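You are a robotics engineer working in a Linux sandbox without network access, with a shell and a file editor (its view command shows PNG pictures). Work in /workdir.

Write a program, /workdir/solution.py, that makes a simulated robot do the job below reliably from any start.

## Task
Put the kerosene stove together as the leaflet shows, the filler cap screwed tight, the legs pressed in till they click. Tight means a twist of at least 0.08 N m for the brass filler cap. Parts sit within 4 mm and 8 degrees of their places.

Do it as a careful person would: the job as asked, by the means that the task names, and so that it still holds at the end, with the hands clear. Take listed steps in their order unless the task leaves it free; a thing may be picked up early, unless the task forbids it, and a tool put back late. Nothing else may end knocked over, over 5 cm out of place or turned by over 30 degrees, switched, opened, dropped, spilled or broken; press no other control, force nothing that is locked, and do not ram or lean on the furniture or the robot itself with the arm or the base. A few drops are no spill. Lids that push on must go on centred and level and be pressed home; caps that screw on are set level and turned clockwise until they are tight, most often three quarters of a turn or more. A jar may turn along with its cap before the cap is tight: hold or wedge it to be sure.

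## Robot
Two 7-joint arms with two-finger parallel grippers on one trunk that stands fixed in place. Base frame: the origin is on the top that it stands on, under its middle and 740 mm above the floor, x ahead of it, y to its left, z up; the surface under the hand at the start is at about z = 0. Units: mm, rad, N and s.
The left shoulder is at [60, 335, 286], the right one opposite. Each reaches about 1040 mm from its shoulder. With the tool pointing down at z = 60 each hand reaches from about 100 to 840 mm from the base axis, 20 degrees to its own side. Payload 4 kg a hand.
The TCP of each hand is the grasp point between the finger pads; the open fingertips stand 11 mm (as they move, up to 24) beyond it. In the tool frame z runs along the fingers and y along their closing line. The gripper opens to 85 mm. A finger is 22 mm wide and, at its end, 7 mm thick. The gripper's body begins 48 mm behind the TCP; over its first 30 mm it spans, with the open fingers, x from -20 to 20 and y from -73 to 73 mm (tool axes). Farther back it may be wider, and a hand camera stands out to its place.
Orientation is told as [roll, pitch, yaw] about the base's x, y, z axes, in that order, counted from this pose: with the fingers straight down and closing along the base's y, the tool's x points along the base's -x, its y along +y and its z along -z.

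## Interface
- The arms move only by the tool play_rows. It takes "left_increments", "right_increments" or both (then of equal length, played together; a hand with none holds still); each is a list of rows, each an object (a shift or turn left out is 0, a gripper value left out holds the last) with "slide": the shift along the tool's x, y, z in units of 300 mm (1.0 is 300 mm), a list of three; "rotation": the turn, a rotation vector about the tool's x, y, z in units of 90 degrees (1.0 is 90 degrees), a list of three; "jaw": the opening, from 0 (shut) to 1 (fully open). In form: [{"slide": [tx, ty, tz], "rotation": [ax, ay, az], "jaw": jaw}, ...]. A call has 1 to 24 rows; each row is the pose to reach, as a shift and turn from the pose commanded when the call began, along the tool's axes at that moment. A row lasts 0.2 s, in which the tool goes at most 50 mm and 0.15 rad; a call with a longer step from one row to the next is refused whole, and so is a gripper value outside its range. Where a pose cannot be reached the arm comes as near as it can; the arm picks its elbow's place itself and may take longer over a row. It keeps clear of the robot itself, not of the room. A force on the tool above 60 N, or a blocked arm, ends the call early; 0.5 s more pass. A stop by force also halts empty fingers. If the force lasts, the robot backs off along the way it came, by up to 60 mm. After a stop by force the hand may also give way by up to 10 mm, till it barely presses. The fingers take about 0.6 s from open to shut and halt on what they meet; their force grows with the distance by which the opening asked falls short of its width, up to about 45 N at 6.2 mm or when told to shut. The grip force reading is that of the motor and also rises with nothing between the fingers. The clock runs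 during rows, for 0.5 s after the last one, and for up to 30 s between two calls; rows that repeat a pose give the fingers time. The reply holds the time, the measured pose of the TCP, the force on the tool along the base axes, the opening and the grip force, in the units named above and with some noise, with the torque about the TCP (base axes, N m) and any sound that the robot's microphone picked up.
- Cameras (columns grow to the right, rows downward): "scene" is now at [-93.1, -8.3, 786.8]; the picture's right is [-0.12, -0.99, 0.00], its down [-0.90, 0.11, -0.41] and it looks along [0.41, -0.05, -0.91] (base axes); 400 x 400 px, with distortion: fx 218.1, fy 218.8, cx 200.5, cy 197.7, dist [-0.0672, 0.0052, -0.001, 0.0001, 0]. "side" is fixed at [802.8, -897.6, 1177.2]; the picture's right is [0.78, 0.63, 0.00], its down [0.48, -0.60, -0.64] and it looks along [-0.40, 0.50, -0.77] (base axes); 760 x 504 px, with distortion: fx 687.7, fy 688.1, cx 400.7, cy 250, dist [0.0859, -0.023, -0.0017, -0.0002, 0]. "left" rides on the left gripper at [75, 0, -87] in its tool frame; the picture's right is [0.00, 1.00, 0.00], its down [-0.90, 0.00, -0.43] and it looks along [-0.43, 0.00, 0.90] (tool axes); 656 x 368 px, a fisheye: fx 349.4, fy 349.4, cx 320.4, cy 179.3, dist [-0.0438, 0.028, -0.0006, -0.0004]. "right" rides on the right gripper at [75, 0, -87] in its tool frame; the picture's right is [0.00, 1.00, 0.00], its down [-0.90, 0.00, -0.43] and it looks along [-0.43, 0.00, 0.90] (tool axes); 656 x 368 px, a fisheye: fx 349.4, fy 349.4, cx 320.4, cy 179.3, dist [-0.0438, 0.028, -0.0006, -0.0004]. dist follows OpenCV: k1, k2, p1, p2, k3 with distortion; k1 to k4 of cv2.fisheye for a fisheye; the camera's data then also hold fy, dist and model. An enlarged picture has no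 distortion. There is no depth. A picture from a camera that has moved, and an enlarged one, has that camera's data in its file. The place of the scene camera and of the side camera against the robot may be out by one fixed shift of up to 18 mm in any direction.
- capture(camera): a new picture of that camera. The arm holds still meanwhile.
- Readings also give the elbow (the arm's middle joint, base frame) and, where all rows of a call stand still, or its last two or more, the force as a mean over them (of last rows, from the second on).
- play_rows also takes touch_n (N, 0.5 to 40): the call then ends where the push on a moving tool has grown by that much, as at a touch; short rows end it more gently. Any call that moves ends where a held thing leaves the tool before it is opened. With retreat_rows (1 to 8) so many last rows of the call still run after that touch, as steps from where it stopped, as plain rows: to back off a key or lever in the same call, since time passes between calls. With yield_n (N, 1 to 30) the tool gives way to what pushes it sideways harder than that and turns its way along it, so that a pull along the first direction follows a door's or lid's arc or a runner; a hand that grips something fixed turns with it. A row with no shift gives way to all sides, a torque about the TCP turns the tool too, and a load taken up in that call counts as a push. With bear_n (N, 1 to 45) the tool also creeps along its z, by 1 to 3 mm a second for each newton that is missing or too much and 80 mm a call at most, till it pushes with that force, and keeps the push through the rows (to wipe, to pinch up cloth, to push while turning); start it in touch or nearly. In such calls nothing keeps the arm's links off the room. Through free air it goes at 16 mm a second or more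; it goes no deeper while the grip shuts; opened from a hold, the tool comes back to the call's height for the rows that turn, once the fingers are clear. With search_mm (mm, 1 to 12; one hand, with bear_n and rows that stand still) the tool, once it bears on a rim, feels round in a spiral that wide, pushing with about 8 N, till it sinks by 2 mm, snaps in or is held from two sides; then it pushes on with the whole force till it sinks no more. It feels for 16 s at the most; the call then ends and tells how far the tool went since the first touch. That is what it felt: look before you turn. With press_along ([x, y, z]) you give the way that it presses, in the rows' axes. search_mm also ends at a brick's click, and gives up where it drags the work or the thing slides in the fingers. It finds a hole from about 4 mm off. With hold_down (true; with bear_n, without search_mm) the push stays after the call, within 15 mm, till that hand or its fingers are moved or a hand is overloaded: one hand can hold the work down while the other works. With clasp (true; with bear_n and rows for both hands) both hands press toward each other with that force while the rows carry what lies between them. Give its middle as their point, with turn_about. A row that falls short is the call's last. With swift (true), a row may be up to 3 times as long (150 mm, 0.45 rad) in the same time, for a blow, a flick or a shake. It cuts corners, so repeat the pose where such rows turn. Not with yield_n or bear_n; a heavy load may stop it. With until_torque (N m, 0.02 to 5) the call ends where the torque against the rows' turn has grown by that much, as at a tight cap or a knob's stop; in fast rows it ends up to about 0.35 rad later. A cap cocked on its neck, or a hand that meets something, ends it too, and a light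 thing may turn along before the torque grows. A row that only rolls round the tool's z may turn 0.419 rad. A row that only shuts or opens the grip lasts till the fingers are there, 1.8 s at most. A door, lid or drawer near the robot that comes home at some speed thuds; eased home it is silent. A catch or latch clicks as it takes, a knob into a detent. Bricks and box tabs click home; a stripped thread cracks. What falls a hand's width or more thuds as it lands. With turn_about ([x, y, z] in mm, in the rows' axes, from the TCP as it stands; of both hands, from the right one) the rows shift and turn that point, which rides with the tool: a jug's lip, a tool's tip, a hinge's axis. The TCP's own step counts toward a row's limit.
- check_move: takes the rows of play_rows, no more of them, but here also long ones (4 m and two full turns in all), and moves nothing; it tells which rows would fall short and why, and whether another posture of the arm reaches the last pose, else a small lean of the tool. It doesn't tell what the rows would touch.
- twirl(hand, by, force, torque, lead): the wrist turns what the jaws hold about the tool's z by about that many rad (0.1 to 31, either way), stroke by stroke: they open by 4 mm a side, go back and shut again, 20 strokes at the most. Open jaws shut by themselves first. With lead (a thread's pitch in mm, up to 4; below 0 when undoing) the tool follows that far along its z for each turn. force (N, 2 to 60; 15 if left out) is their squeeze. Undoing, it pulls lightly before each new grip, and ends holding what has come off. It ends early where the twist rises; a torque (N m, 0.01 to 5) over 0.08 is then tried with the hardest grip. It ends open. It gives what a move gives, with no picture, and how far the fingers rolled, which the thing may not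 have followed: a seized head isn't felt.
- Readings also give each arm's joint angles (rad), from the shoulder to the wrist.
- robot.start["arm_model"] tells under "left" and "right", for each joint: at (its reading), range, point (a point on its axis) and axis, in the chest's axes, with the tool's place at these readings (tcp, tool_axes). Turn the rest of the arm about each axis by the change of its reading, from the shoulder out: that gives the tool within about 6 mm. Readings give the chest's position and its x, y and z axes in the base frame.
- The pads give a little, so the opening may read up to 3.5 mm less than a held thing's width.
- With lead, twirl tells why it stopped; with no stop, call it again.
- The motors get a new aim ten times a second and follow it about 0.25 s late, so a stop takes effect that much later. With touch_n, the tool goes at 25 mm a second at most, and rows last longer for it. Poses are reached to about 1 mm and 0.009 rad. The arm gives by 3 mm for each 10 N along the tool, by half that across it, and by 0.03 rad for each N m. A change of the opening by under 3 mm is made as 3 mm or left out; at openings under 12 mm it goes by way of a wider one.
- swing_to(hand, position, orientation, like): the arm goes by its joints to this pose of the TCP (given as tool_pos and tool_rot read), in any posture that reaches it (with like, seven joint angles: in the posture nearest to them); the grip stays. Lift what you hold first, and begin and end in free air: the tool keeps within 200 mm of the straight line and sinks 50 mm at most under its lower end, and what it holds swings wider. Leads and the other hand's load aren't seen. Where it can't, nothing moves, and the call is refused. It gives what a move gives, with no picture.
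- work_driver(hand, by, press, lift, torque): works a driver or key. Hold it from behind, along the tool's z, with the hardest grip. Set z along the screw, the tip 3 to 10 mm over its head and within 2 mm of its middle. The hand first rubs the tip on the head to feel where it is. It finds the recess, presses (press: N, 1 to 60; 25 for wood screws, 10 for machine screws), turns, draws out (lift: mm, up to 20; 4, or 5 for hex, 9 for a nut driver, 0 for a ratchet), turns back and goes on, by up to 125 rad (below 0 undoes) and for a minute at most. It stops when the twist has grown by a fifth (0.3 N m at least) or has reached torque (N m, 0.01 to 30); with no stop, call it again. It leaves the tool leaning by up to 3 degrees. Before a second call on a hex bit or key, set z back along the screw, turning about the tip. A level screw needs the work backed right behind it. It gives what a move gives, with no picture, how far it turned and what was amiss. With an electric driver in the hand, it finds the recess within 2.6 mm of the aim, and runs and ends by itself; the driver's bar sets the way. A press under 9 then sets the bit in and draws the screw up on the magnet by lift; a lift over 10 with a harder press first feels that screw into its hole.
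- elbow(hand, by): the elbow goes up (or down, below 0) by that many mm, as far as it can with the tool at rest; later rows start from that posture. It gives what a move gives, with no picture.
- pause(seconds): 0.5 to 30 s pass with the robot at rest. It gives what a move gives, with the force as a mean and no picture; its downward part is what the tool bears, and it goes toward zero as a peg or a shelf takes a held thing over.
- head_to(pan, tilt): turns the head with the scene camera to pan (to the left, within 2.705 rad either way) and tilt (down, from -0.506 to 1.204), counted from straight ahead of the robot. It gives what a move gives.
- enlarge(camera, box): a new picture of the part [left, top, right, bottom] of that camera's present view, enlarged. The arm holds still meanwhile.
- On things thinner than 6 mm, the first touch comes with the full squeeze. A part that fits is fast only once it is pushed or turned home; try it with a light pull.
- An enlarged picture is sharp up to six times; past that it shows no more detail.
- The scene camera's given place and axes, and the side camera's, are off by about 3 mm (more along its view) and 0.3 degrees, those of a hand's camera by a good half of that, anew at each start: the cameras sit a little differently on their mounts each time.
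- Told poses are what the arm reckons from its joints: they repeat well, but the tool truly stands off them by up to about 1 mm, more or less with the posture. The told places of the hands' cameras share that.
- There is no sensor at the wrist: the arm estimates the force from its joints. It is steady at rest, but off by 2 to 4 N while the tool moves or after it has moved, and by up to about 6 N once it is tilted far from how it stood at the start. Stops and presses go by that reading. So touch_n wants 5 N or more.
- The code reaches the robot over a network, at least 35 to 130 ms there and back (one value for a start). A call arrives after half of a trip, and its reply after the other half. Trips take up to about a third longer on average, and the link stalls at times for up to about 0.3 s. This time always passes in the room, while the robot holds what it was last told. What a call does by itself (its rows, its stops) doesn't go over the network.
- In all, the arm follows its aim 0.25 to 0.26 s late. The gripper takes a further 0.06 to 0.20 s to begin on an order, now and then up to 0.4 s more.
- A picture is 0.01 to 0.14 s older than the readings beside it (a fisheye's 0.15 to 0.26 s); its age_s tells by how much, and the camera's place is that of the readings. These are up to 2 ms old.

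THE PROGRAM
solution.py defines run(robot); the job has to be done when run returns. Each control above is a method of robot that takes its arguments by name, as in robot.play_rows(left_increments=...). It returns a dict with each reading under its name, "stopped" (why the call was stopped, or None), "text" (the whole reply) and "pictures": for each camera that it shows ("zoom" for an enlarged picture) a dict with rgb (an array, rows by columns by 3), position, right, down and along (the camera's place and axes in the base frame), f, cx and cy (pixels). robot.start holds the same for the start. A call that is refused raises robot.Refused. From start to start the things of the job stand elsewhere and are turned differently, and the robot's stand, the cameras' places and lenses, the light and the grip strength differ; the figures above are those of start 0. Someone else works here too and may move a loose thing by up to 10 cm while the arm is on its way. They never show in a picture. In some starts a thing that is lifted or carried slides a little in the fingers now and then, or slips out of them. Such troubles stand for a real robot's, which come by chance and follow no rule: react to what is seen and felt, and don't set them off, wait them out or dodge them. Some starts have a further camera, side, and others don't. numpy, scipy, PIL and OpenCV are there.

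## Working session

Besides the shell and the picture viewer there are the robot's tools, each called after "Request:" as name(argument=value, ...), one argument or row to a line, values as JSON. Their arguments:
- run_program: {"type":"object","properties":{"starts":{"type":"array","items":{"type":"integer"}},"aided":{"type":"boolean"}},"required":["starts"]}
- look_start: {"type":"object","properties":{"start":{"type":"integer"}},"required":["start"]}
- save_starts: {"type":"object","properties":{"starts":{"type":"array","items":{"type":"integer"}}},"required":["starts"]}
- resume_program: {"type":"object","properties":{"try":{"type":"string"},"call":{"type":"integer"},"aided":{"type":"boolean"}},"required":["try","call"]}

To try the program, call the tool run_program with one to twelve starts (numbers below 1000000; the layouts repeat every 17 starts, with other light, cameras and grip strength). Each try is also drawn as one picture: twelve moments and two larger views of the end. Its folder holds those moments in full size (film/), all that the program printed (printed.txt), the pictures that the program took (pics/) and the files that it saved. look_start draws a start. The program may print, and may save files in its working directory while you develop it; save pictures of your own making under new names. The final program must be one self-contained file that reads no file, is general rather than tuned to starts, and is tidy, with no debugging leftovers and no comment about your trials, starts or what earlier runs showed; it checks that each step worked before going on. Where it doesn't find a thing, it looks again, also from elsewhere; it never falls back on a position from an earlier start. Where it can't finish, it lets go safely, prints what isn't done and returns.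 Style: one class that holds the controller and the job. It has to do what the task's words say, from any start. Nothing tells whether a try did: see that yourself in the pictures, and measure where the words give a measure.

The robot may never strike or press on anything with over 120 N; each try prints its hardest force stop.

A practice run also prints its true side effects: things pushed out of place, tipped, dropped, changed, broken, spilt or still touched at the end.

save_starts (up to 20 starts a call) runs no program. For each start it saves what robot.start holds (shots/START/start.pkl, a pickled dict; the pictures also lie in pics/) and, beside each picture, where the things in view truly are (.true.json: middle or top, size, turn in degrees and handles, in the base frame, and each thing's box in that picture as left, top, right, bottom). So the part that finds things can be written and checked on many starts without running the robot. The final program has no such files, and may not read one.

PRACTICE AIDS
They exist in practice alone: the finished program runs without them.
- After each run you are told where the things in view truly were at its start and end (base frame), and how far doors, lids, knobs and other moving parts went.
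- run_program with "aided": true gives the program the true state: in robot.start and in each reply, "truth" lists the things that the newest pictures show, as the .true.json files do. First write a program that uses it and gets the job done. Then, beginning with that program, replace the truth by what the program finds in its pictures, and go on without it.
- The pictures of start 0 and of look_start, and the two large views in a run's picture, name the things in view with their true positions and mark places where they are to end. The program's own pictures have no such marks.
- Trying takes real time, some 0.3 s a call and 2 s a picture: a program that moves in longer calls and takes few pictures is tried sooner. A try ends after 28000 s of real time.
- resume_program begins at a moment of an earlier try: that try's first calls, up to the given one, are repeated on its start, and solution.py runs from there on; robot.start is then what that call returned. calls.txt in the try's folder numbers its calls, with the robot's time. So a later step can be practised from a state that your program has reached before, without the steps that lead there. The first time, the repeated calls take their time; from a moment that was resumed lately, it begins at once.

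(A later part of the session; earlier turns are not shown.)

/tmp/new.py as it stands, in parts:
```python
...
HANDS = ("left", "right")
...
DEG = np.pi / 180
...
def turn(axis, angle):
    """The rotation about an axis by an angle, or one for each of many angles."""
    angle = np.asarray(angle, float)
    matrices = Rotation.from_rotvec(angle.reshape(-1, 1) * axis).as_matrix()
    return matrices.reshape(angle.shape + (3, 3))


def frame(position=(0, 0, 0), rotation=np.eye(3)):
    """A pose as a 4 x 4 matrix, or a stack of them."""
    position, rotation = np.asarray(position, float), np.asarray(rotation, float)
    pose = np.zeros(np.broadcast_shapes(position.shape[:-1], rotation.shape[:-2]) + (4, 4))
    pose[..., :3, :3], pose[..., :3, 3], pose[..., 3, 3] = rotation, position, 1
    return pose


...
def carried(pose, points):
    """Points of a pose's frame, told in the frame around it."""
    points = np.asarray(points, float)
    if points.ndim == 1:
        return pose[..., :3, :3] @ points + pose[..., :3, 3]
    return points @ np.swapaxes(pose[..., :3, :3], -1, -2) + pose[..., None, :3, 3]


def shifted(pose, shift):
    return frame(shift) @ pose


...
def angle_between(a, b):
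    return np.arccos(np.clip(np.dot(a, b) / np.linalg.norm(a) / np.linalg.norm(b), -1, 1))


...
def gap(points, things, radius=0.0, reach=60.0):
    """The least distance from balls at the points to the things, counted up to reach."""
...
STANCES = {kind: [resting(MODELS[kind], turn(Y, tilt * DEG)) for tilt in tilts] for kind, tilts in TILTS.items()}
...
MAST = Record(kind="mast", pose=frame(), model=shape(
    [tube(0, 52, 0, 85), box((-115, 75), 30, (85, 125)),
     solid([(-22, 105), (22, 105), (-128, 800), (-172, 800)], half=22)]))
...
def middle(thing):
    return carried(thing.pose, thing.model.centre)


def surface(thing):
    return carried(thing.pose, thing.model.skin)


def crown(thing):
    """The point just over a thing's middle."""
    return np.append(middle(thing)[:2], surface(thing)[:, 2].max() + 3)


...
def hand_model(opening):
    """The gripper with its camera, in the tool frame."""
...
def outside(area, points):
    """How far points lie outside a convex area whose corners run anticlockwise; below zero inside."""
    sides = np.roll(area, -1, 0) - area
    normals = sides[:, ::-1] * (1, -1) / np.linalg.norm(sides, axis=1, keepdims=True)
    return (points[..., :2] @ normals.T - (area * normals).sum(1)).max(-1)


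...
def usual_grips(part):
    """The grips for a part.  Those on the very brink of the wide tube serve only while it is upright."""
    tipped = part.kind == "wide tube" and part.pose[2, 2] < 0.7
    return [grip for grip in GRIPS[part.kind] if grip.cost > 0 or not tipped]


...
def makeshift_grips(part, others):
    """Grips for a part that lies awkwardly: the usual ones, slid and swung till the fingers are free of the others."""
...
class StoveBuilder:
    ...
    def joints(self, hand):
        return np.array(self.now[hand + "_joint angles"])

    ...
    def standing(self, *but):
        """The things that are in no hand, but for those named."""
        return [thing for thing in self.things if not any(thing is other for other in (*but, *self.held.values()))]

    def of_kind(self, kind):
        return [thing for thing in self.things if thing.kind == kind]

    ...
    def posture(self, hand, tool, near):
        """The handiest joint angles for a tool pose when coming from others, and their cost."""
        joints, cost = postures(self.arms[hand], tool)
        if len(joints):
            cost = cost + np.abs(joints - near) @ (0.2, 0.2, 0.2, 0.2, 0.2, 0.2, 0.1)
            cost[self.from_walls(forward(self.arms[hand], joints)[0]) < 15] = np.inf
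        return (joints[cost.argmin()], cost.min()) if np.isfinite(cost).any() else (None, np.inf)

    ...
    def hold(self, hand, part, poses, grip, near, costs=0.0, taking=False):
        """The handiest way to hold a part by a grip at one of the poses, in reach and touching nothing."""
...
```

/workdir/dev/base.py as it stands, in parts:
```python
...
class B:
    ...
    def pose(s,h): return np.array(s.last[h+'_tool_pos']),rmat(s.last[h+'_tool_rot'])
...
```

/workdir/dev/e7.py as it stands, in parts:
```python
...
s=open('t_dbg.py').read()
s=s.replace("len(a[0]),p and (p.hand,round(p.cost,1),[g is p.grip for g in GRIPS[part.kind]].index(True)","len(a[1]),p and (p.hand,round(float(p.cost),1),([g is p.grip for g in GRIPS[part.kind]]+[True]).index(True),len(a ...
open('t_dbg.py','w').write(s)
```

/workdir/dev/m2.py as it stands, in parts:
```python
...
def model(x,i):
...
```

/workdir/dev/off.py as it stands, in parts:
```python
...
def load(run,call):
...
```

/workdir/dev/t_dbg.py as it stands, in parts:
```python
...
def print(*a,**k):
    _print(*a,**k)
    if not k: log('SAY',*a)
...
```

```bash
cd /workdir/dev; cat src/*.py > /tmp/new.py; grep -n "STANCES" -A22 src/a_geometry.py | sed -n 1,60p; grep -n '"rest"' -B1 -A8 src/a_geometry.py | sed -n 1,80p; cat > diag.py <<'EOF'
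import sys,importlib.util
spec=importlib.util.spec_from_file_location('stove',sys.argv[1]); stove=importlib.util.module_from_spec(spec); sys.modules['stove']=stove; spec.loader.exec_module(stove)
from off import *
import os
runs=sorted(glob.glob('/workdir/runs/03[46]*'))
def cks(d):
    return {int(m[2]):int(m[1]) for m in re.finditer(r'CHECKPOINT (\d+) step (\d+) \D+ try 1 ',open(d+'/log.txt').read())}
STEP=[16,16,16,16,0,3,7,8,9,11]
def scene(seed):
    r=np.random.default_rng(seed); d=runs[r.integers(len(runs))]; k=STEP[seed%len(STEP)]
    b=load(os.path.basename(d),cks(d)[k]); step=b.steps[k]; b.shunned=[]
    loose=[t for t in b.of_kind(step.kind) if not t.fitted]; part=loose[0]
    b.things=[t for t in b.things if not any(t is o for o in loose[1:])]
    sts=[s for s in STANCES[part.kind] if s[2,2]<0.9]
    if part.kind=='rest': sts=sts+sts[2:4]*2
    for _ in range(999):
        c=middle(part)+(middle(b.tank)-middle(part))*r.uniform(0,1)+r.normal(0,50,3)
        st=frame(rotation=turn(Z,r.uniform(0,7)))@sts[r.integers(len(sts))]; st=shifted(st,(c-carried(st,part.model.centre))*(1,1,0))
        t=Record(model=part.model,pose=st)
        if outside(b.table,c)<-40 and gap(surface(t),[MAST,*b.standing(part),*(p[0] for p in b.pillars.values())])>4: break
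    part.pose=st; part.block=None; part.relaid=0; part.strayed=False
    return b,step,part
if __name__=='__main__':
  for seed in eval(sys.argv[2]):
    b,step,part=scene(seed)
    print('seed',seed,part.kind,middle(part),part.pose[:3,:3].round(2).tolist(),'top',crown(part)[2])
    print([(t.kind,round(float(gap(surface(part),[t],reach=200)))) for t in b.standing(part) if gap(surface(part),[t],reach=200)<120])
    lays=list(b.lays(part))
    for name,grips in (('usual',usual_grips(part)),('make',makeshift_grips(part,b.standing(part)))):
      print(name,len(grips))
      for i,g in enumerate(grips):
        tool=part.pose@g.tool; tilt=angle_between(tool[:3,2],-Z)/DEG
        low=carried(tool,hand_model(round(g.width)).skin)[:,2].min()
        if tilt>95 or low<0.3 or abs(tool[2,1])>0.75: continue
        out=[]
        for hand in HANDS:
            take=b.hold(hand,part,[part.pose],g,b.joints(hand),taking=True); put=None
            if take:
                db=b.posture(hand,shifted(take.tool,110*take.way),take.joints)[0]
                put=b.hold(hand,part,lays[0][0],g,db,lays[0][1])
            out.append((b.posture(hand,tool,b.joints(hand))[0] is not None,take and round(float(take.cost),1),put and (round(float(put.cost),1),round(float(put.pose[2,2]),1))))
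        print(' ',i,g.width,'cost %.1f tilt %d low %.2f'%(g.cost,tilt,low),out)
EOF
OMP_NUM_THREADS=1 python3 diag.py /tmp/new.py "[21,120,0,82,92,102]"
```

```text
337:STANCES = {kind: [resting(MODELS[kind], turn(Y, tilt * DEG)) for tilt in tilts] for kind, tilts in TILTS.items()}
338:STANCES["rest"][3:3] = [resting(MODELS["rest"], turn(X, side * DEG)) for side in (90, -90)]
339-STANDING_UP = [kind for kind, tilts in TILTS.items() if tilts[0] == 0]
340-
341-# The leaflet's steps: the part, what takes it, its place there, and how deep it goes in.
342-STEPS = ([("cap", "tank", frame(NECK - 6 * Z), 6)]
343-         + [("wick", "tank", frame(seat), 39) for seat in WICK_SEATS]
344-         + [("narrow tube", "tank", frame(TRAY_FLOOR * Z), 8), ("spreader", "narrow tube", frame(73 * Z), 7),
345-            ("wide tube", "tank", frame(TRAY_FLOOR * Z), 8)]
346-         + [("leg", "tank", frame(seat), 12) for seat in LEG_SEATS]
347-         + [("ring", "leg", frame(176 * Z), 12)]
348-         + [("rest", "ring", pocket, 9) for pocket in POCKETS])
349-
350-MAST = Record(kind="mast", pose=frame(), model=shape(
351-    [tube(0, 52, 0, 85), box((-115, 75), 30, (85, 125)),
352-     solid([(-22, 105), (22, 105), (-128, 800), (-172, 800)], half=22)]))
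353-
354-HAND_BODY = [box((-42, 42), 21, (-100, -48), yaw=np.pi / 2), tube(0, 39, -200, -100),
355-             box((-56, -31), 18, (-120, -82)), box((37, 100), 15, (-125, -80)), box((30, 81), 46, (-168, -135))]
356-
357-LINKS = [shape([tube(0, radius, -30, length + 40)])
358-         for radius, length in ((50, 286), (54, 421), (50, 314), (45, 150))]
359-
360-
320-    "cap": shape([solid([(0, 12), (9.35, 12), (9.35, 0), (13.25, 0), (13.25, 18), (0, 18)])], ("yellow",)),
321:    "rest": shape(
322-        [solid([(-9.8, 0), (9.8, 0), (11, 1.2), (11, 26.4), (7.4, 30), (-11, 30), (-32, 30), (-32, 25.2),
323-                (-11, 16.4), (-11, 1.2)], half=4.45)], ("dark",), fold=1),
324-    "leg": shape(
325-        [solid([(0, 0), (2.8, 0), (3.8, 1.5), (3.8, 12), (9, 12), (9, 19.7), (6.5, 19.7), (6.5, 124), (3.8, 124),
326-                (3.8, 131), (2, 136), (0, 136)])], ("dark",)),
327-    "wick": shape([solid([(0, 0), (3, 0), (3.9, 1.5), (3.9, 56), (3, 58), (0, 58)])], ("cream",)),
328-}
329-
--
335-TILTS = {"cap": (0, 90, 180), "wick": (90,), "leg": (91.3,), "narrow tube": (0, 90), "wide tube": (0, 90),
336:         "spreader": (0, 139, 180), "ring": (0,), "rest": (0, -48.8, 90, 180)}
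337-STANCES = {kind: [resting(MODELS[kind], turn(Y, tilt * DEG)) for tilt in tilts] for kind, tilts in TILTS.items()}
338:STANCES["rest"][3:3] = [resting(MODELS["rest"], turn(X, side * DEG)) for side in (90, -90)]
339-STANDING_UP = [kind for kind, tilts in TILTS.items() if tilts[0] == 0]
340-
341-# The leaflet's steps: the part, what takes it, its place there, and how deep it goes in.
342-STEPS = ([("cap", "tank", frame(NECK - 6 * Z), 6)]
343-         + [("wick", "tank", frame(seat), 39) for seat in WICK_SEATS]
344-         + [("narrow tube", "tank", frame(TRAY_FLOOR * Z), 8), ("spreader", "narrow tube", frame(73 * Z), 7),
345-            ("wide tube", "tank", frame(TRAY_FLOOR * Z), 8)]
346-         + [("leg", "tank", frame(seat), 12) for seat in LEG_SEATS]
347-         + [("ring", "leg", frame(176 * Z), 12)]
348:         + [("rest", "ring", pocket, 9) for pocket in POCKETS])
349-
350-MAST = Record(kind="mast", pose=frame(), model=shape(
351-    [tube(0, 52, 0, 85), box((-115, 75), 30, (85, 125)),
352-     solid([(-22, 105), (22, 105), (-128, 800), (-172, 800)], half=22)]))
353-
354-HAND_BODY = [box((-42, 42), 21, (-100, -48), yaw=np.pi / 2), tube(0, 39, -200, -100),
355-             box((-56, -31), 18, (-120, -82)), box((37, 100), 15, (-125, -80)), box((30, 81), 46, (-168, -135))]
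356-
seed 21 rest [ 249.03 -395.57    4.45] [[0.19, -0.0, -0.98], [0.98, 0.0, 0.19], [0.0, -1.0, 0.0]] top 11.900000000000006
[('leg block', 39)]
usual 122
  42 43 cost 3.4 tilt 44 low 0.95 [(True, None, None), (False, None, None)]
  43 43 cost 3.0 tilt 29 low 0.95 [(True, None, None), (False, None, None)]
  44 43 cost 2.7 tilt 19 low 0.95 [(True, None, None), (False, None, None)]
  45 43 cost 2.3 tilt 9 low 0.95 [(False, None, None), (False, None, None)]
  46 43 cost 2.0 tilt 0 low 0.95 [(False, None, None), (False, None, None)]
  60 30 cost 4.0 tilt 0 low 1.55 [(False, None, None), (False, None, None)]
  98 43 cost 2.0 tilt 0 low 0.95 [(False, None, None), (False, None, None)]
  99 43 cost 2.3 tilt 9 low 0.95 [(False, None, None), (False, None, None)]
  100 43 cost 2.7 tilt 19 low 0.95 [(True, None, None), (False, None, None)]
  101 43 cost 3.0 tilt 29 low 0.95 [(True, None, None), (False, None, None)]
  102 43 cost 3.4 tilt 44 low 0.95 [(True, None, None), (False, None, None)]
  120 30 cost 4.0 tilt 0 low 1.55 [(False, None, None), (False, None, None)]
make 20
  0 43 cost 0.0 tilt 12 low 3.35 [(True, None, None), (False, None, None)]
  1 30 cost 0.0 tilt 5 low 3.75 [(True, None, None), (False, None, None)]
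  2 30 cost 0.0 tilt 2 low 4.11 [(False, None, None), (False, None, None)]
  3 43 cost 0.0 tilt 4 low 2.87 [(False, None, None), (False, None, None)]
  4 43 cost 0.0 tilt 5 low 2.67 [(False, None, None), (False, None, None)]
  5 30 cost 0.0 tilt 16 low 2.94 [(False, None, None), (False, None, None)]
  6 43 cost 0.0 tilt 46 low 2.72 [(True, None, None), (False, None, None)]
  7 43 cost 0.0 tilt 2 low 3.91 [(False, None, None), (False, None, None)]
  8 43 cost 0.0 tilt 8 low 3.57 [(False, None, None), (False, None, None)]
  9 43 cost 0.0 tilt 4 low 3.51 [(False, None, None), (False, None, None)]
  10 43 cost 0.0 tilt 6 low 2.69 [(False, None, None), (False, None, None)]
  11 43 cost 0.0 tilt 23 low 3.09 [(True, None, None), (False, None, None)]
  12 43 cost 0.0 tilt 2 low 4.06 [(False, None, None), (False, None, None)]
  13 43 cost 0.0 tilt 0 low 4.60 [(False, None, None), (False, None, None)]
  14 43 cost 0.0 tilt 4 low 2.73 [(False, None, None), (False, None, None)]
  15 43 cost 0.0 tilt 8 low 3.00 [(False, None, None), (False, None, None)]
  16 30 cost 0.0 tilt 3 low 4.25 [(False, None, None), (False, None, None)]
  17 30 cost 0.0 tilt 3 low 3.55 [(True, None, None), (False, None, None)]
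  18 30 cost 0.0 tilt 3 low 2.64 [(False, None, None), (False, None, None)]
  19 30 cost 0.0 tilt 0 low 3.83 [(False, None, None), (False, None, None)]
seed 120 rest [ 168.06 -410.81    4.45] [[-0.7, 0.0, -0.72], [-0.72, -0.0, 0.7], [0.0, 1.0, 0.0]] top 11.900000000000006
[]
usual 122
  37 43 cost 2.0 tilt 0 low 0.95 [(False, None, None), (False, None, None)]
  38 43 cost 2.3 tilt 9 low 0.95 [(True, None, None), (False, None, None)]
  39 43 cost 2.7 tilt 19 low 0.95 [(True, None, None), (False, None, None)]
  40 43 cost 3.0 tilt 29 low 0.95 [(True, None, None), (False, None, None)]
  41 43 cost 3.4 tilt 44 low 0.95 [(True, None, None), (False, None, None)]
  59 30 cost 4.0 tilt 0 low 1.55 [(False, None, None), (False, None, None)]
  103 43 cost 3.4 tilt 44 low 0.95 [(True, None, None), (False, None, None)]
  104 43 cost 3.0 tilt 29 low 0.95 [(True, None, None), (False, None, None)]
  105 43 cost 2.7 tilt 19 low 0.95 [(True, None, None), (False, None, None)]
  106 43 cost 2.3 tilt 9 low 0.95 [(True, None, None), (False, None, None)]
  107 43 cost 2.0 tilt 0 low 0.95 [(False, None, None), (False, None, None)]
  121 30 cost 4.0 tilt 0 low 1.55 [(False, None, None), (False, None, None)]
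make 20
  0 43 cost 0.0 tilt 63 low 2.91 [(True, None, None), (False, None, None)]
  1 43 cost 0.0 tilt 2 low 2.90 [(False, None, None), (False, None, None)]
  2 43 cost 0.0 tilt 3 low 2.85 [(True, None, None), (False, None, None)]
  3 30 cost 0.0 tilt 5 low 3.75 [(False, None, None), (False, None, None)]
  4 43 cost 0.0 tilt 0 low 4.67 [(False, None, None), (False, None, None)]
  5 30 cost 0.0 tilt 2 low 4.11 [(False, None, None), (False, None, None)]
  6 30 cost 0.0 tilt 16 low 2.94 [(True, None, None), (False, None, None)]
  7 43 cost 0.0 tilt 32 low 2.69 [(True, None, None), (False, None, None)]
  8 43 cost 0.0 tilt 32 low 3.04 [(True, None, None), (False, None, None)]
  9 43 cost 0.0 tilt 2 low 3.59 [(False, None, None), (False, None, None)]
  10 43 cost 0.0 tilt 13 low 3.28 [(False, None, None), (False, None, None)]
  11 43 cost 0.0 tilt 10 low 2.95 [(True, None, None), (False, None, None)]
  12 30 cost 0.0 tilt 3 low 4.25 [(False, None, None), (False, None, None)]
  13 30 cost 0.0 tilt 3 low 3.55 [(False, None, None), (False, None, None)]
  14 30 cost 0.0 tilt 3 low 2.64 [(False, None, None), (False, None, None)]
  15 30 cost 0.0 tilt 0 low 3.83 [(False, None, None), (False, None, None)]
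  16 43 cost 0.0 tilt 39 low 2.65 [(True, None, None), (False, None, None)]
  17 43 cost 0.0 tilt 16 low 3.27 [(False, None, None), (False, None, None)]
  18 43 cost 0.0 tilt 27 low 2.86 [(True, None, None), (False, None, None)]
  19 30 cost 0.0 tilt 2 low 2.66 [(False, None, None), (False, None, None)]
seed 0 rest [ 136.13 -351.15    4.45] [[0.99, -0.0, 0.11], [0.11, 0.0, -0.99], [0.0, 1.0, 0.0]] top 11.90000000000001
[('leg block', 29), ('tank', 99)]
usual 122
  37 43 cost 2.0 tilt 0 low 0.95 [(True, None, None), (False, None, None)]
  38 43 cost 2.3 tilt 9 low 0.95 [(False, None, None), (False, None, None)]
  39 43 cost 2.7 tilt 19 low 0.95 [(False, None, None), (False, None, None)]
  40 43 cost 3.0 tilt 29 low 0.95 [(False, None, None), (False, None, None)]
  41 43 cost 3.4 tilt 44 low 0.95 [(False, None, None), (True, None, None)]
  59 30 cost 4.0 tilt 0 low 1.55 [(True, None, None), (False, None, None)]
  103 43 cost 3.4 tilt 44 low 0.95 [(False, None, None), (True, None, None)]
  104 43 cost 3.0 tilt 29 low 0.95 [(False, None, None), (False, None, None)]
  105 43 cost 2.7 tilt 19 low 0.95 [(False, None, None), (False, None, None)]
  106 43 cost 2.3 tilt 9 low 0.95 [(False, None, None), (False, None, None)]
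  107 43 cost 2.0 tilt 0 low 0.95 [(True, None, None), (False, None, None)]
  121 30 cost 4.0 tilt 0 low 1.55 [(True, None, None), (False, None, None)]
make 20
  0 43 cost 0.0 tilt 63 low 2.91 [(False, None, None), (True, None, None)]
  1 43 cost 0.0 tilt 2 low 2.90 [(True, None, None), (False, None, None)]
  2 43 cost 0.0 tilt 3 low 2.85 [(True, None, None), (False, None, None)]
  3 30 cost 0.0 tilt 5 low 3.75 [(True, None, None), (False, None, None)]
  4 43 cost 0.0 tilt 0 low 4.67 [(True, None, None), (False, None, None)]
  5 30 cost 0.0 tilt 2 low 4.11 [(True, None, None), (False, None, None)]
  6 30 cost 0.0 tilt 16 low 2.94 [(True, None, None), (False, None, None)]
  7 43 cost 0.0 tilt 32 low 2.69 [(False, None, None), (False, None, None)]
  8 43 cost 0.0 tilt 32 low 3.04 [(False, None, None), (False, None, None)]
  9 43 cost 0.0 tilt 2 low 3.59 [(True, None, None), (False, None, None)]
  10 43 cost 0.0 tilt 13 low 3.28 [(True, None, None), (False, None, None)]
  11 43 cost 0.0 tilt 10 low 2.95 [(False, None, None), (False, None, None)]
  12 30 cost 0.0 tilt 3 low 4.25 [(True, None, None), (False, None, None)]
  13 30 cost 0.0 tilt 3 low 3.55 [(True, None, None), (False, None, None)]
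  14 30 cost 0.0 tilt 3 low 2.64 [(True, None, None), (False, None, None)]
  15 30 cost 0.0 tilt 0 low 3.83 [(True, None, None), (False, None, None)]
  16 43 cost 0.0 tilt 39 low 2.65 [(False, None, None), (True, None, None)]
  17 43 cost 0.0 tilt 16 low 3.27 [(True, None, None), (False, None, None)]
  18 43 cost 0.0 tilt 27 low 2.86 [(False, None, None), (False, None, None)]
  19 30 cost 0.0 tilt 2 low 2.66 [(True, None, None), (False, None, None)]
seed 82 rest [362.15 -89.62   4.45] [[0.96, -0.0, -0.29], [0.29, 0.0, 0.96], [0.0, -1.0, 0.0]] top 11.900000000000006
[('leaflet', 114), ('leg block', 113), ('leg', 100), ('leg', 105), ('tank', 12), ('wick', 100), ('wick', 95), ('wide tube', 100), ('narrow tube', 117)]
usual 122
  42 43 cost 3.4 tilt 44 low 0.95 [(True, None, None), (True, None, None)]
  43 43 cost 3.0 tilt 29 low 0.95 [(True, None, None), (True, None, None)]
  44 43 cost 2.7 tilt 19 low 0.95 [(True, None, None), (True, None, None)]
  45 43 cost 2.3 tilt 9 low 0.95 [(True, None, None), (True, None, None)]
  46 43 cost 2.0 tilt 0 low 0.95 [(True, None, None), (True, None, None)]
  60 30 cost 4.0 tilt 0 low 1.55 [(True, None, None), (True, None, None)]
  98 43 cost 2.0 tilt 0 low 0.95 [(True, None, None), (True, None, None)]
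  99 43 cost 2.3 tilt 9 low 0.95 [(True, None, None), (True, None, None)]
  100 43 cost 2.7 tilt 19 low 0.95 [(True, None, None), (True, None, None)]
  101 43 cost 3.0 tilt 29 low 0.95 [(True, None, None), (True, None, None)]
  102 43 cost 3.4 tilt 44 low 0.95 [(True, None, None), (True, None, None)]
  120 30 cost 4.0 tilt 0 low 1.55 [(True, None, None), (True, None, None)]
make 20
  0 43 cost 0.0 tilt 12 low 3.35 [(True, None, None), (True, None, None)]
  1 30 cost 0.0 tilt 2 low 4.11 [(True, None, None), (True, None, None)]
  2 43 cost 0.0 tilt 5 low 2.67 [(True, None, None), (True, None, None)]
  3 43 cost 0.0 tilt 2 low 3.91 [(True, None, None), (True, None, None)]
  4 43 cost 0.0 tilt 8 low 3.57 [(True, None, None), (True, None, None)]
  5 43 cost 0.0 tilt 4 low 3.51 [(True, None, None), (True, None, None)]
  6 43 cost 0.0 tilt 6 low 2.69 [(True, None, None), (True, None, None)]
  7 43 cost 0.0 tilt 23 low 3.09 [(True, None, None), (True, None, None)]
  8 43 cost 0.0 tilt 2 low 4.06 [(True, None, None), (True, None, None)]
  9 43 cost 0.0 tilt 0 low 4.60 [(True, None, None), (True, None, None)]
  10 43 cost 0.0 tilt 4 low 2.73 [(True, None, None), (True, None, None)]
  11 30 cost 0.0 tilt 3 low 2.64 [(True, None, None), (True, None, None)]
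  12 43 cost 0.0 tilt 8 low 2.53 [(True, None, None), (True, None, None)]
  13 43 cost 0.0 tilt 1 low 3.31 [(True, None, None), (True, None, None)]
  14 30 cost 0.0 tilt 1 low 3.83 [(True, None, None), (True, None, None)]
  15 43 cost 0.0 tilt 0 low 4.00 [(True, None, None), (True, None, None)]
  16 43 cost 0.0 tilt 4 low 3.71 [(True, None, None), (True, None, None)]
  17 43 cost 0.0 tilt 12 low 3.43 [(True, None, None), (True, None, None)]
  18 43 cost 0.0 tilt 7 low 3.28 [(True, None, None), (True, None, None)]
  19 43 cost 0.0 tilt 1 low 4.45 [(True, None, None), (True, None, None)]
seed 92 rest [   4.85 -262.01    4.45] [[0.96, 0.0, -0.28], [-0.28, 0.0, -0.96], [0.0, 1.0, 0.0]] top 11.900000000000006
[]
usual 122
  37 43 cost 2.0 tilt 0 low 0.95 [(True, None, None), (False, None, None)]
  38 43 cost 2.3 tilt 9 low 0.95 [(True, None, None), (False, None, None)]
  39 43 cost 2.7 tilt 19 low 0.95 [(True, None, None), (False, None, None)]
  40 43 cost 3.0 tilt 29 low 0.95 [(False, None, None), (False, None, None)]
  41 43 cost 3.4 tilt 44 low 0.95 [(False, None, None), (False, None, None)]
  59 30 cost 4.0 tilt 0 low 1.55 [(True, None, None), (False, None, None)]
  103 43 cost 3.4 tilt 44 low 0.95 [(False, None, None), (False, None, None)]
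  104 43 cost 3.0 tilt 29 low 0.95 [(False, None, None), (False, None, None)]
  105 43 cost 2.7 tilt 19 low 0.95 [(True, None, None), (False, None, None)]
  106 43 cost 2.3 tilt 9 low 0.95 [(True, None, None), (False, None, None)]
  107 43 cost 2.0 tilt 0 low 0.95 [(True, None, None), (False, None, None)]
  121 30 cost 4.0 tilt 0 low 1.55 [(True, None, None), (False, None, None)]
make 20
  0 43 cost 0.0 tilt 63 low 2.91 [(False, None, None), (False, None, None)]
  1 43 cost 0.0 tilt 2 low 2.90 [(True, None, None), (False, None, None)]
  2 43 cost 0.0 tilt 3 low 2.85 [(True, None, None), (False, None, None)]
  3 30 cost 0.0 tilt 5 low 3.75 [(True, None, None), (False, None, None)]
  4 43 cost 0.0 tilt 0 low 4.67 [(True, None, None), (False, None, None)]
  5 30 cost 0.0 tilt 2 low 4.11 [(True, None, None), (False, None, None)]
  6 30 cost 0.0 tilt 16 low 2.94 [(True, None, None), (False, None, None)]
  7 43 cost 0.0 tilt 32 low 2.69 [(False, None, None), (False, None, None)]
  8 43 cost 0.0 tilt 32 low 3.04 [(False, None, None), (False, None, None)]
  9 43 cost 0.0 tilt 2 low 3.59 [(True, None, None), (False, None, None)]
  10 43 cost 0.0 tilt 13 low 3.28 [(True, None, None), (False, None, None)]
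  11 43 cost 0.0 tilt 10 low 2.95 [(True, None, None), (False, None, None)]
  12 30 cost 0.0 tilt 3 low 4.25 [(True, None, None), (False, None, None)]
  13 30 cost 0.0 tilt 3 low 3.55 [(True, None, None), (False, None, None)]
  14 30 cost 0.0 tilt 3 low 2.64 [(True, None, None), (False, None, None)]
  15 30 cost 0.0 tilt 0 low 3.83 [(True, None, None), (False, None, None)]
  16 43 cost 0.0 tilt 39 low 2.65 [(False, None, None), (False, None, None)]
  17 43 cost 0.0 tilt 16 low 3.27 [(True, None, None), (False, None, None)]
  18 43 cost 0.0 tilt 27 low 2.86 [(False, None, None), (False, None, None)]
  19 30 cost 0.0 tilt 2 low 2.66 [(True, None, None), (False, None, None)]
seed 102 rest [323.   -33.23   4.45] [[0.72, -0.0, -0.69], [0.69, 0.0, 0.72], [0.0, -1.0, 0.0]] top 11.900000000000006
[('leg block', 49), ('leg', 90), ('leg', 119), ('tank', 9), ('wick', 90), ('wick', 99), ('wick', 118), ('wide tube', 96), ('narrow tube', 114)]
usual 122
  42 43 cost 3.4 tilt 44 low 0.95 [(False, None, None), (True, None, None)]
  43 43 cost 3.0 tilt 29 low 0.95 [(True, None, None), (True, None, None)]
  44 43 cost 2.7 tilt 19 low 0.95 [(True, None, None), (True, None, None)]
  45 43 cost 2.3 tilt 9 low 0.95 [(True, None, None), (True, None, None)]
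  46 43 cost 2.0 tilt 0 low 0.95 [(True, None, None), (True, None, None)]
  60 30 cost 4.0 tilt 0 low 1.55 [(True, None, None), (True, None, None)]
  98 43 cost 2.0 tilt 0 low 0.95 [(True, None, None), (True, None, None)]
  99 43 cost 2.3 tilt 9 low 0.95 [(True, None, None), (True, None, None)]
  100 43 cost 2.7 tilt 19 low 0.95 [(True, None, None), (True, None, None)]
  101 43 cost 3.0 tilt 29 low 0.95 [(True, None, None), (True, None, None)]
  102 43 cost 3.4 tilt 44 low 0.95 [(False, None, None), (True, None, None)]
  120 30 cost 4.0 tilt 0 low 1.55 [(True, None, None), (True, None, None)]
make 20
  0 43 cost 0.0 tilt 6 low 2.69 [(True, None, None), (True, None, None)]
  1 43 cost 0.0 tilt 2 low 4.06 [(True, None, None), (True, None, None)]
  2 43 cost 0.0 tilt 4 low 3.71 [(True, None, None), (True, None, None)]
  3 43 cost 0.0 tilt 4 low 3.71 [(True, None, None), (True, None, None)]
  4 43 cost 0.0 tilt 0 low 2.76 [(True, None, None), (True, None, None)]
  5 43 cost 0.0 tilt 3 low 2.75 [(True, None, None), (True, None, None)]
  6 43 cost 0.0 tilt 3 low 3.70 [(True, None, None), (True, None, None)]
  7 43 cost 0.0 tilt 0 low 3.48 [(True, None, None), (True, None, None)]
  8 43 cost 0.0 tilt 0 low 2.58 [(True, None, None), (True, None, None)]
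  9 43 cost 0.0 tilt 0 low 4.54 [(True, None, None), (True, None, None)]
  10 43 cost 0.0 tilt 0 low 3.25 [(True, None, None), (True, None, None)]
  11 43 cost 0.0 tilt 5 low 3.95 [(True, None, None), (True, None, None)]
  12 43 cost 0.0 tilt 1 low 4.18 [(True, None, None), (True, None, None)]
  13 43 cost 0.0 tilt 1 low 3.81 [(True, None, None), (True, None, None)]
  14 43 cost 0.1 tilt 1 low 4.48 [(True, None, None), (True, None, None)]
  15 43 cost 0.1 tilt 1 low 4.83 [(True, None, None), (True, None, None)]
  16 43 cost 0.1 tilt 7 low 2.90 [(True, None, None), (True, None, None)]
  17 43 cost 0.1 tilt 10 low 4.30 [(True, None, None), (True, None, None)]
  18 43 cost 0.2 tilt 0 low 3.03 [(True, None, None), (True, None, None)]
  19 43 cost 0.2 tilt 7 low 2.29 [(True, None, None), (True, None, None)]
```

```bash
cd /workdir/dev; grep -n "^def " src/a_geometry.py src/c_arm.py | awk -F: '{printf "%s; ", $3}'; echo; for f in tool_pose finger_reach hand_model gap gaps crown surface sole middle is_at spins; do awk "/^def $f\(/{p=1} p&&/^\$/{n++} p{print} n>=2{exit}" src/a_geometry.py | grep -v '^$'; done; sed -n 1,22p src/a_geometry.py; cat t_tip.py; cat t_next.py; cat t_a.py
```

```text
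def turn(axis, angle); def frame(position=(0, 0, 0), rotation=np.eye(3)); def inverse(pose); def carried(pose, points); def shifted(pose, shift); def twisted(pose, twist, pivot); def angle_between(a, b); def unit(vector); def polar(radius, angle, z=0.0); def piecemeal(function, rows, size); def solid(polygon, half=None, at=(0, 0, 0), yaw=0.0, cut=False, sharp=True); def box(x, y, z, **more); def tube(inner, outer, bottom, top, **more); def solid_distance(part, points); def distance(model, points); def skin(model, spacing); def shape(solids, colours=(), fold=0); def joined(members, colours=(), fold=1); def resting(model, rotation); def spins(model); def sole(model); def outline(model, eye, spacing); def hidden(points, eye, things); def box_distance(model, points); def gaps(points, things, reach); def gap(points, things, radius=0.0, reach=60.0); def new_thing(kind, pose=np.eye(4), block=None); def middle(thing); def surface(thing); def crown(thing); def group(members); def stand(kind); def upended(thing); def is_at(thing, seat, slack=3.0); def finger_reach(opening); def hand_model(opening); def arm_geometry(model, chest); def forward(arm, joints); def postures(arm, tool); def arm_balls(places); def arm_things(arm, joints); def tool_pose(position, yaw, lean=0.0); 
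def finger_reach(opening):
    """How far the fingertips stand beyond the TCP at an opening."""
    return np.sqrt(57.0 ** 2 - ((opening - 11) / 2) ** 2) - 32.2
def hand_model(opening):
    """The gripper with its camera, in the tool frame."""
    tip, inner, solids = finger_reach(opening), opening / 2, list(HAND_BODY)
    for yaw in (np.pi / 2, -np.pi / 2):
        link = [(inner, tip - 38), (inner + 15, tip - 38), (inner + 32, tip - 46),
                (68 + inner / 7, tip - 95), (38, -100), (inner / 3 + 5, -60)]
        solids += [box((inner, inner + 7), 11, (tip - 38, tip), yaw=yaw),
                   box((inner + 7, inner + 14), 8, (tip - 38, tip - 7), yaw=yaw),
                   solid(link, half=17, yaw=yaw)]
    model = shape(solids)
    fingers = np.vstack(skin(model, 3.0))
    model.skin = np.vstack([fingers[fingers[:, 2] > tip - 40], model.skin[model.skin[:, 2] <= tip - 40]])
    return model
def gap(points, things, radius=0.0, reach=60.0):
    """The least distance from balls at the points to the things, counted up to reach."""
    radius = np.broadcast_to(radius, points.shape[:-1]).ravel()
    points, least = points.reshape(-1, 3), reach
    low, high = points.min(0) - radius.max(), points.max(0) + radius.max()
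    for thing in things:
        centre = middle(thing)
        if np.linalg.norm(centre - np.clip(centre, low, high)) < thing.model.radius + max(least, 0):
            local = carried(inverse(thing.pose), points)
            near = box_distance(thing.model, local) - radius < least
            if near.any():
                least = min(least, (distance(thing.model, local[near]) - radius[near]).min())
    return least
def gaps(points, things, reach):
    """For each point, the distance to the table or the nearest thing, counted up to reach."""
    result = np.minimum(points[:, 2], reach)
    for thing in things:
        local = carried(inverse(thing.pose), points)
        near = box_distance(thing.model, local) < result
        result[near] = np.minimum(result[near], distance(thing.model, local[near]))
    return result
def crown(thing):
    """The point just over a thing's middle."""
    return np.append(middle(thing)[:2], surface(thing)[:, 2].max() + 3)
def surface(thing):
    return carried(thing.pose, thing.model.skin)
def sole(model):
    """Points on the underside of a model."""
    points = model.skin[model.skin[:, 2] < 1.6]
    return points[::len(points) // 40 + 1]
def middle(thing):
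    return carried(thing.pose, thing.model.centre)
def is_at(thing, seat, slack=3.0):
    """Whether a thing is within so many mm, and twice as many degrees, of a seat."""
    miss = middle(thing) - carried(seat, thing.model.centre)
    askew = angle_between(thing.pose[:3, 2], seat[:3, 2])
    if thing.model.fold:
        askew = Rotation.from_matrix((inverse(seat @ spins(thing.model)) @ thing.pose)[:, :3, :3]).magnitude().min()
    return max(np.linalg.norm(miss[:2]), abs(miss[2]), askew / DEG / 2) < slack
def spins(model):
    """The turns about its z that leave a model as it is."""
    return frame(rotation=turn(Z, np.linspace(0, 2 * np.pi, model.fold or 24, endpoint=False)))
"""Put the kerosene stove together as its leaflet shows.

The parts are found by fitting models of their shapes to the pictures of the hand cameras.
Grasps and paths are planned against the same models.  Units are mm, rad and N.
"""
from functools import lru_cache
from itertools import islice
from types import SimpleNamespace as Record

import cv2
import numpy as np
from scipy.ndimage import map_coordinates, uniform_filter
from scipy.spatial import cKDTree
from scipy.spatial.transform import Rotation

X, Y, Z = np.eye(3)
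DOWN = np.diag([-1.0, 1.0, -1.0])
HANDS = ("left", "right")
OTHER = dict(zip(HANDS, HANDS[::-1]))
DEG = np.pi / 180
SURE = 0.2  # the merit from which a thing counts as found
FINEST = 0.22  # mm to a pixel; the models are no truer than that

class Tip(Dbg):
    offs=()
    def truths(self,hand):
        c=self.robot.capture(camera=hand); self.calls+=1; p=self.held[hand]
        ts=c.get('truth',[]); r=sorted([t for t in ts if 'rest' in t['name']],key=lambda t:np.linalg.norm(np.array(t['centre'])-middle(p)))[:1]
        return [(t['centre'],t['tilt']) for t in [t for t in ts if 'ring' in t['name']]+r]
    def tilt(self,hand,ring,entry):
        r=super().tilt(hand,ring,entry)
        log('TILT %.1f'%(r/DEG),self.truths(hand)); return r
    def enters_pocket(self,hand,entry,depth):
        r=super().enters_pocket(hand,entry,depth)
        log('POCKET',r,'left %.1f'%(self.held[hand].pose[2,3]-entry[2,3]+depth),self.truths(hand)); return r
    def aim(self,hand,bases,entry):
        change=super().aim(hand,bases,entry)
        if self.offs:
            a,b=self.offs.pop(0); log('INJECT',a,b); return shifted(change,a*entry[:3,1]+b*entry[:3,0])
        return change
    def insert(self,hand,bases,seat,depth):
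        rel=inverse(self.tank.pose)@seat
        for off in self.plans.pop(0):
            self.offs=list(off)
            super().insert(hand,bases,self.tank.pose@rel,depth); log('IN after',off)
            self.line(hand,shifted(self.tool(hand),25*Z),10.0)
        super().insert(hand,bases,self.tank.pose@rel,depth)
def run(robot):
    b=builder(robot,Tip)
    try:
        for s in b.steps: s.seconds=0
        step=b.steps[14]; part=b.held['right']; ring=b.of_kind('ring')[0]; entry=shifted(b.seat(step),9*Z); b.plans=[[],[[(0,4.5),(2,0)],[(-2,0)],[(0,-4.5)],[(1.6,0)]*8],[[(0,4.5),(2,0)],[(-2,0)],[(-1.6,0)]*8]]
        b.act('pause',seconds=0.5)
        b.line('right',shifted(b.tool('right'),27*Z),3.0)
        b.insert('right',[ring],b.seat(step),9); b.release('right'); b.confirm('right',part,b.seat(step))
        step.part=part; part.fitted=True; step.done=True
        for step in b.steps[15:]:
            while not step.done: b.work(step)
    except Exception: log(traceback.format_exc())
    log('END cpu',time.process_time(),'clock',b.now['clock'])

class Next(Dbg):
    def work(self,step):
        first=vars(self).setdefault('first',[s is step for s in self.steps].index(True))
        if all(s.done for s in self.steps[:first+1]): raise KeyboardInterrupt
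        super().work(step)
def run(robot):
    b=builder(robot,Next); vars(b).pop('first',0)
    try: b.run()
    except KeyboardInterrupt: pass
    except Exception: log(traceback.format_exc())
    log('END cpu',time.process_time(),'clock',b.now['clock'])
def run(robot):
    b=builder(robot)
    try: b.run()
    except Exception: log(traceback.format_exc())
    log('END cpu',time.process_time(),'clock',b.now['clock'])
```

```bash
cd /workdir/dev; cat t_dbg.py; ls ../runs | tail -30; cat ed.py
```

```text
import pickle, time, traceback, base64, zlib
np.set_printoptions(precision=2,suppress=True,linewidth=200)
LOG=open('log.txt','w')
def log(*a): print(*a,file=LOG,flush=True)
_print=print
def print(*a,**k):
    _print(*a,**k)
    if not k: log('SAY',*a)
def P(T): return '%s %s'%(T[:3,3].round(2),(Rotation.from_matrix(T[:3,:3]).as_rotvec()/DEG).round(2))
KIND={id(m):k for k,m in MODELS.items()}
_search=search; QUIET=[0]
def search(sought,*a,**k):
    QUIET[0]+=1; r=_search(sought,*a,**k); QUIET[0]-=1
    if r and r[0].merit>0.05: log('search',sought.kind,'ZOOM' if a[0][0].fisheye is None else '',[(round(float(t.merit),2),round(float(t.support),2),round(float(t.shown),2),carried(t.pose,t.model.centre).round().tolist()) for t in r[:3]])
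    return r
def draw(views,thing,others):
    for v in views:
        if not hasattr(v,'shown'): v.shown=v.rgb.copy()
        pts,_=visible_outline(v,thing,others,7)
        for u in project(v,carried(thing.pose,pts)): cv2.circle(v.shown,(int(round(u[0])),int(round(u[1]))),1,(255,0,0) if 'green' in thing.model.colours else (0,255,255),-1)
        cv2.imwrite('o%03d.jpg'%v.n,v.shown[...,::-1])
_anywhere=search_anywhere
def search_anywhere(model,views,known,*a,**k):
    t=time.process_time(); QUIET[0]+=1; r=_anywhere(model,views,known,*a,**k); QUIET[0]-=1
    log('ANYWHERE',KIND.get(id(model)),[v.n for v in views],'merit %.2f'%r.merit,middle(r),'axis',r.pose[:3,2],'%.1fs'%(time.process_time()-t)); draw(views,r,known)
    return r
_fit=fit
def fit(views,thing,others,freedom):
    a=thing.pose; s=_fit(views,thing,others,freedom)
    if not QUIET[0]:
        c=thing.model.centre*(1,1,0) if id(thing.model) in KIND else thing.model.centre
        log('  fit',KIND.get(id(thing.model)),[v.n for v in views],'s=%.2f'%s,'at',carried(thing.pose,c),'moved',carried(thing.pose,c)-carried(a,c),(Rotation.from_matrix(thing.pose[:3,:3]@a[:3,:3].T).as_rotvec()/DEG).round(2))
        draw(views,thing,others)
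    return s
class Dbg(StoveBuilder):
    n=0; calls=0
    def act(self,control,**a):
        before=self.now
        try: return super().act(control,**a)
        finally:
            r=self.now; self.calls+=r is not before
            if r is before: log('REFUSED',control,a if control=='swing_to' else '')
            h=a.get('hand') or next((h for h in HANDS if h+'_increments' in a),None) or (control=='pause' and next((h for h in HANDS if self.held[h]),None))
            if h:
                extra=[l for l in r['text'].split('\n') if not l.startswith(('clock','left_','right_','chest','head','left joints','right joints','truth'))]
                log('  #%d %.1f %s %s'%(self.calls,r['clock'],control[:5],h[0]),r[h+'_tool_pos'],r[h+'_tool_rot'],'F',r[h+'_ft_force'],'w',r[h+'_gripper_width'],{k:v for k,v in a.items() if k not in('hand','position','orientation','like','seconds',h+'_increments')} or '',r[h+'_joint angles'] if control=='swing_to' else '',' | '.join(extra))
    def view(self,hand,points=None):
        v=super().view(hand,points); self.n+=1; self.calls+=1; v.n=self.n
        slim=lambda ts:[(t.kind,t.pose) for t in ts]
        d={k:x for k,x in vars(v).items() if k not in('cache','robot','rgb')}
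        d.update(hand=hand,now={k:x for k,x in self.now.items() if k not in('pictures','text')},things=slim(self.things),png=cv2.imencode('.png',v.rgb)[1],table=self.table)
        pickle.dump(d,open('v%03d.pkl'%self.n,'wb')); log('  view',self.n,hand,'zoom %.1f'%(v.f/349.4))
        return v
    def truth(self,hand,part):
        if 'truth' not in self.robot.start: return
        r=self.robot.capture(camera=hand); self.calls+=1
        ts=sorted(r.get('truth',[]),key=lambda t:np.linalg.norm(np.array(t['centre'])-middle(part)))
        log('TRUTH',[(t['name'],t['centre'],t['yaw'],t['tilt']) for t in ts[:1]],'mine',middle(part))
    def confirm(self,hand,part,seat):
        log('RELEASED',part.kind,P(part.pose))
        try: super().confirm(hand,part,seat)
        finally: self.truth(hand,part)
    def work(self,step):
        self.checkpoint('step %d %s try %d'%([s is step for s in self.steps].index(True),step.kind,step.tries))
        super().work(step)
    def survey(self):
        if not self.things: super().survey()
        log('FOUND',[(t.kind,t.pose[:3,3].round().tolist()) for t in self.things],'LOST',[s.kind for s in self.lost])
    def plan(self,part,*a):
        t=time.process_time(); p=super().plan(part,*a)
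        log('PLAN',part.kind,middle(part),len(a[1]),p and (p.hand,round(float(p.cost),1),([g is p.grip for g in GRIPS[part.kind]]+[True]).index(True),len(a[0]),'tilts',round(angle_between(p.take.tool[:3,2],-Z)/DEG),round(angle_between(p.put.tool[:3,2],-Z)/DEG)),'%.1fs'%(time.process_time()-t)); return p
    def checkpoint(self,name):
        class Pk(pickle.Pickler):
            def persistent_id(s,o): return KIND.get(id(o))
        d={k:x for k,x in vars(self).items() if k not in('robot','now')}; d['now']={k:x for k,x in self.now.items() if k not in('pictures','text')}
        d['lenses']={h:{**l,'rgb':np.zeros((368,656,0),np.uint8)} for h,l in self.lenses.items()}
        with open('ck%04d.pkl'%self.calls,'wb') as f: Pk(f).dump(d)
        log('CHECKPOINT',self.calls,name,'clock',self.now['clock'])
def builder(robot,cls=Dbg):
    if 'STATE' not in globals(): return cls(robot)
    import io
    class Un(pickle.Unpickler):
        def persistent_load(s,k): return MODELS[k]
    b=cls.__new__(cls); vars(b).update(Un(io.BytesIO(zlib.decompress(base64.b64decode(STATE)))).load()); b.robot=robot; b.now=robot.start
    if not hasattr(b,'trail'):
        b.trail={h:[] for h in HANDS}; b.phantoms=[]
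        for t in b.things+[m for s in b.lost for m in s.members]: t.missed_at=middle(t)
    return b
038_start100
038_start101
038_start102
038_start103
038_start104
038_start105
039_start100
040_start100
041_start64
043_start100
044_start100
045_start100
046_start100
047_start106
047_start107
047_start108
047_start109
047_start110
047_start111
048_start112
048_start113
048_start114
048_start115
048_start116
048_start117
050_start118
050_start119
050_start120
050_start121
050_start122
class Ed:
    def __init__(s,p): s.p='/workdir/dev/src/'+p; s.s=open(s.p).read()
    def rep(s,a,b):
        assert s.s.count(a)==1,(a,s.s.count(a)); s.s=s.s.replace(a,b); return s
    def span(s,a,b,new):
        assert s.s.count(a)==1,(a,s.s.count(a)); i=s.s.index(a); j=s.s.index(b,i+1); s.s=s.s[:i]+new+s.s[j:]; return s
    def save(s): open(s.p,'w').write(s.s)
```

```bash
cd /workdir/dev; ls *.py *.sh | tr '\n' ' '; echo; grep -l "STATE" *.py *.sh; cat res.sh 2>/dev/null; cat state.py 2>/dev/null | head -20; sed -n '/^def tool_pose/,$p' src/c_arm.py; ls ../runs | tr '\n' ' ' | cut -c1-3000 | tail -c 900; grep -h "CHECKPOINT" ../runs/036_start*/log.txt | grep "step 16" | head -20; ls -d ../runs/03[46]*
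```

```text
a1.py ba.py base.py bench.py bench_make.py brief.sh build.sh chk.py diag.py dv.py e1.py e2.py e3.py e4.py e5.py e6.py e7.py e8.py ed.py ex.sh final_035.py final_038.py final_047.py k0.py m1.py m2.py m3.py m4.py meas.py mont.py ms.py off.py pl.py relay.py s100.py s100b.py s100c.py s113.py s120.py s120b.py say.sh state.sh stove.py t1.py t2.py t_a.py t_b.py t_dbg.py t_miss.py t_next.py t_state.py t_survey.py t_tip.py unused.py w.py x1.py x10.py x11.py x12.py x13.py x14.py x15.py x16.py x2.py x3.py x4.py x5.py x6.py x7.py x8.py x9.py y1.py zs.py 
s100b.py
t_dbg.py
t_state.py
state.sh
def tool_pose(position, yaw, lean=0.0):
    """The tool pointing down with its camera looking toward yaw, its fingers leaning that way."""
    return frame(position, turn(Z, yaw) @ turn(Y, -lean) @ DOWN)
art19 028_start20 028_start21 028_start22 029_start21 030_start20 031_start23 031_start24 031_start25 031_start26 031_start27 031_start28 031_start30 031_start32 032_start23 033_start30 034_start29 034_start31 034_start33 034_start34 034_start35 034_start36 034_start37 034_start38 035_start39 035_start40 035_start41 035_start42 035_start43 035_start44 035_start45 035_start46 035_start47 035_start48 036_start42 036_start45 036_start57 036_start59 036_start60 036_start61 036_start62 036_start64 037_start61 038_start100 038_start101 038_start102 038_start103 038_start104 038_start105 039_start100 040_start100 041_start64 043_start100 044_start100 045_start100 046_start100 047_start106 047_start107 047_start108 047_start109 047_start110 047_start111 048_start112 048_start113 048_start114 048_start115 048_start116 048_start117 050_start118 050_start119 050_start120 050_start121 050_start122 
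CHECKPOINT 604 step 16 rest try 1 clock 1160.1
CHECKPOINT 580 step 16 rest try 1 clock 1101.2
CHECKPOINT 655 step 16 rest try 1 clock 1249.9
CHECKPOINT 677 step 16 rest try 2 clock 1293.9
CHECKPOINT 593 step 16 rest try 1 clock 1099.0
CHECKPOINT 628 step 16 rest try 1 clock 1201.7
CHECKPOINT 685 step 16 rest try 1 clock 1420.4
CHECKPOINT 712 step 16 rest try 2 clock 1477.6
CHECKPOINT 667 step 16 rest try 1 clock 1320.8
CHECKPOINT 688 step 16 rest try 2 clock 1361.4
CHECKPOINT 723 step 16 rest try 3 clock 1415.3
CHECKPOINT 569 step 16 rest try 1 clock 1082.0
../runs/034_start29
../runs/034_start31
../runs/034_start33
../runs/034_start34
../runs/034_start35
../runs/034_start36
../runs/034_start37
../runs/034_start38
../runs/036_start42
../runs/036_start45
../runs/036_start57
../runs/036_start59
../runs/036_start60
../runs/036_start61
../runs/036_start62
../runs/036_start64
```

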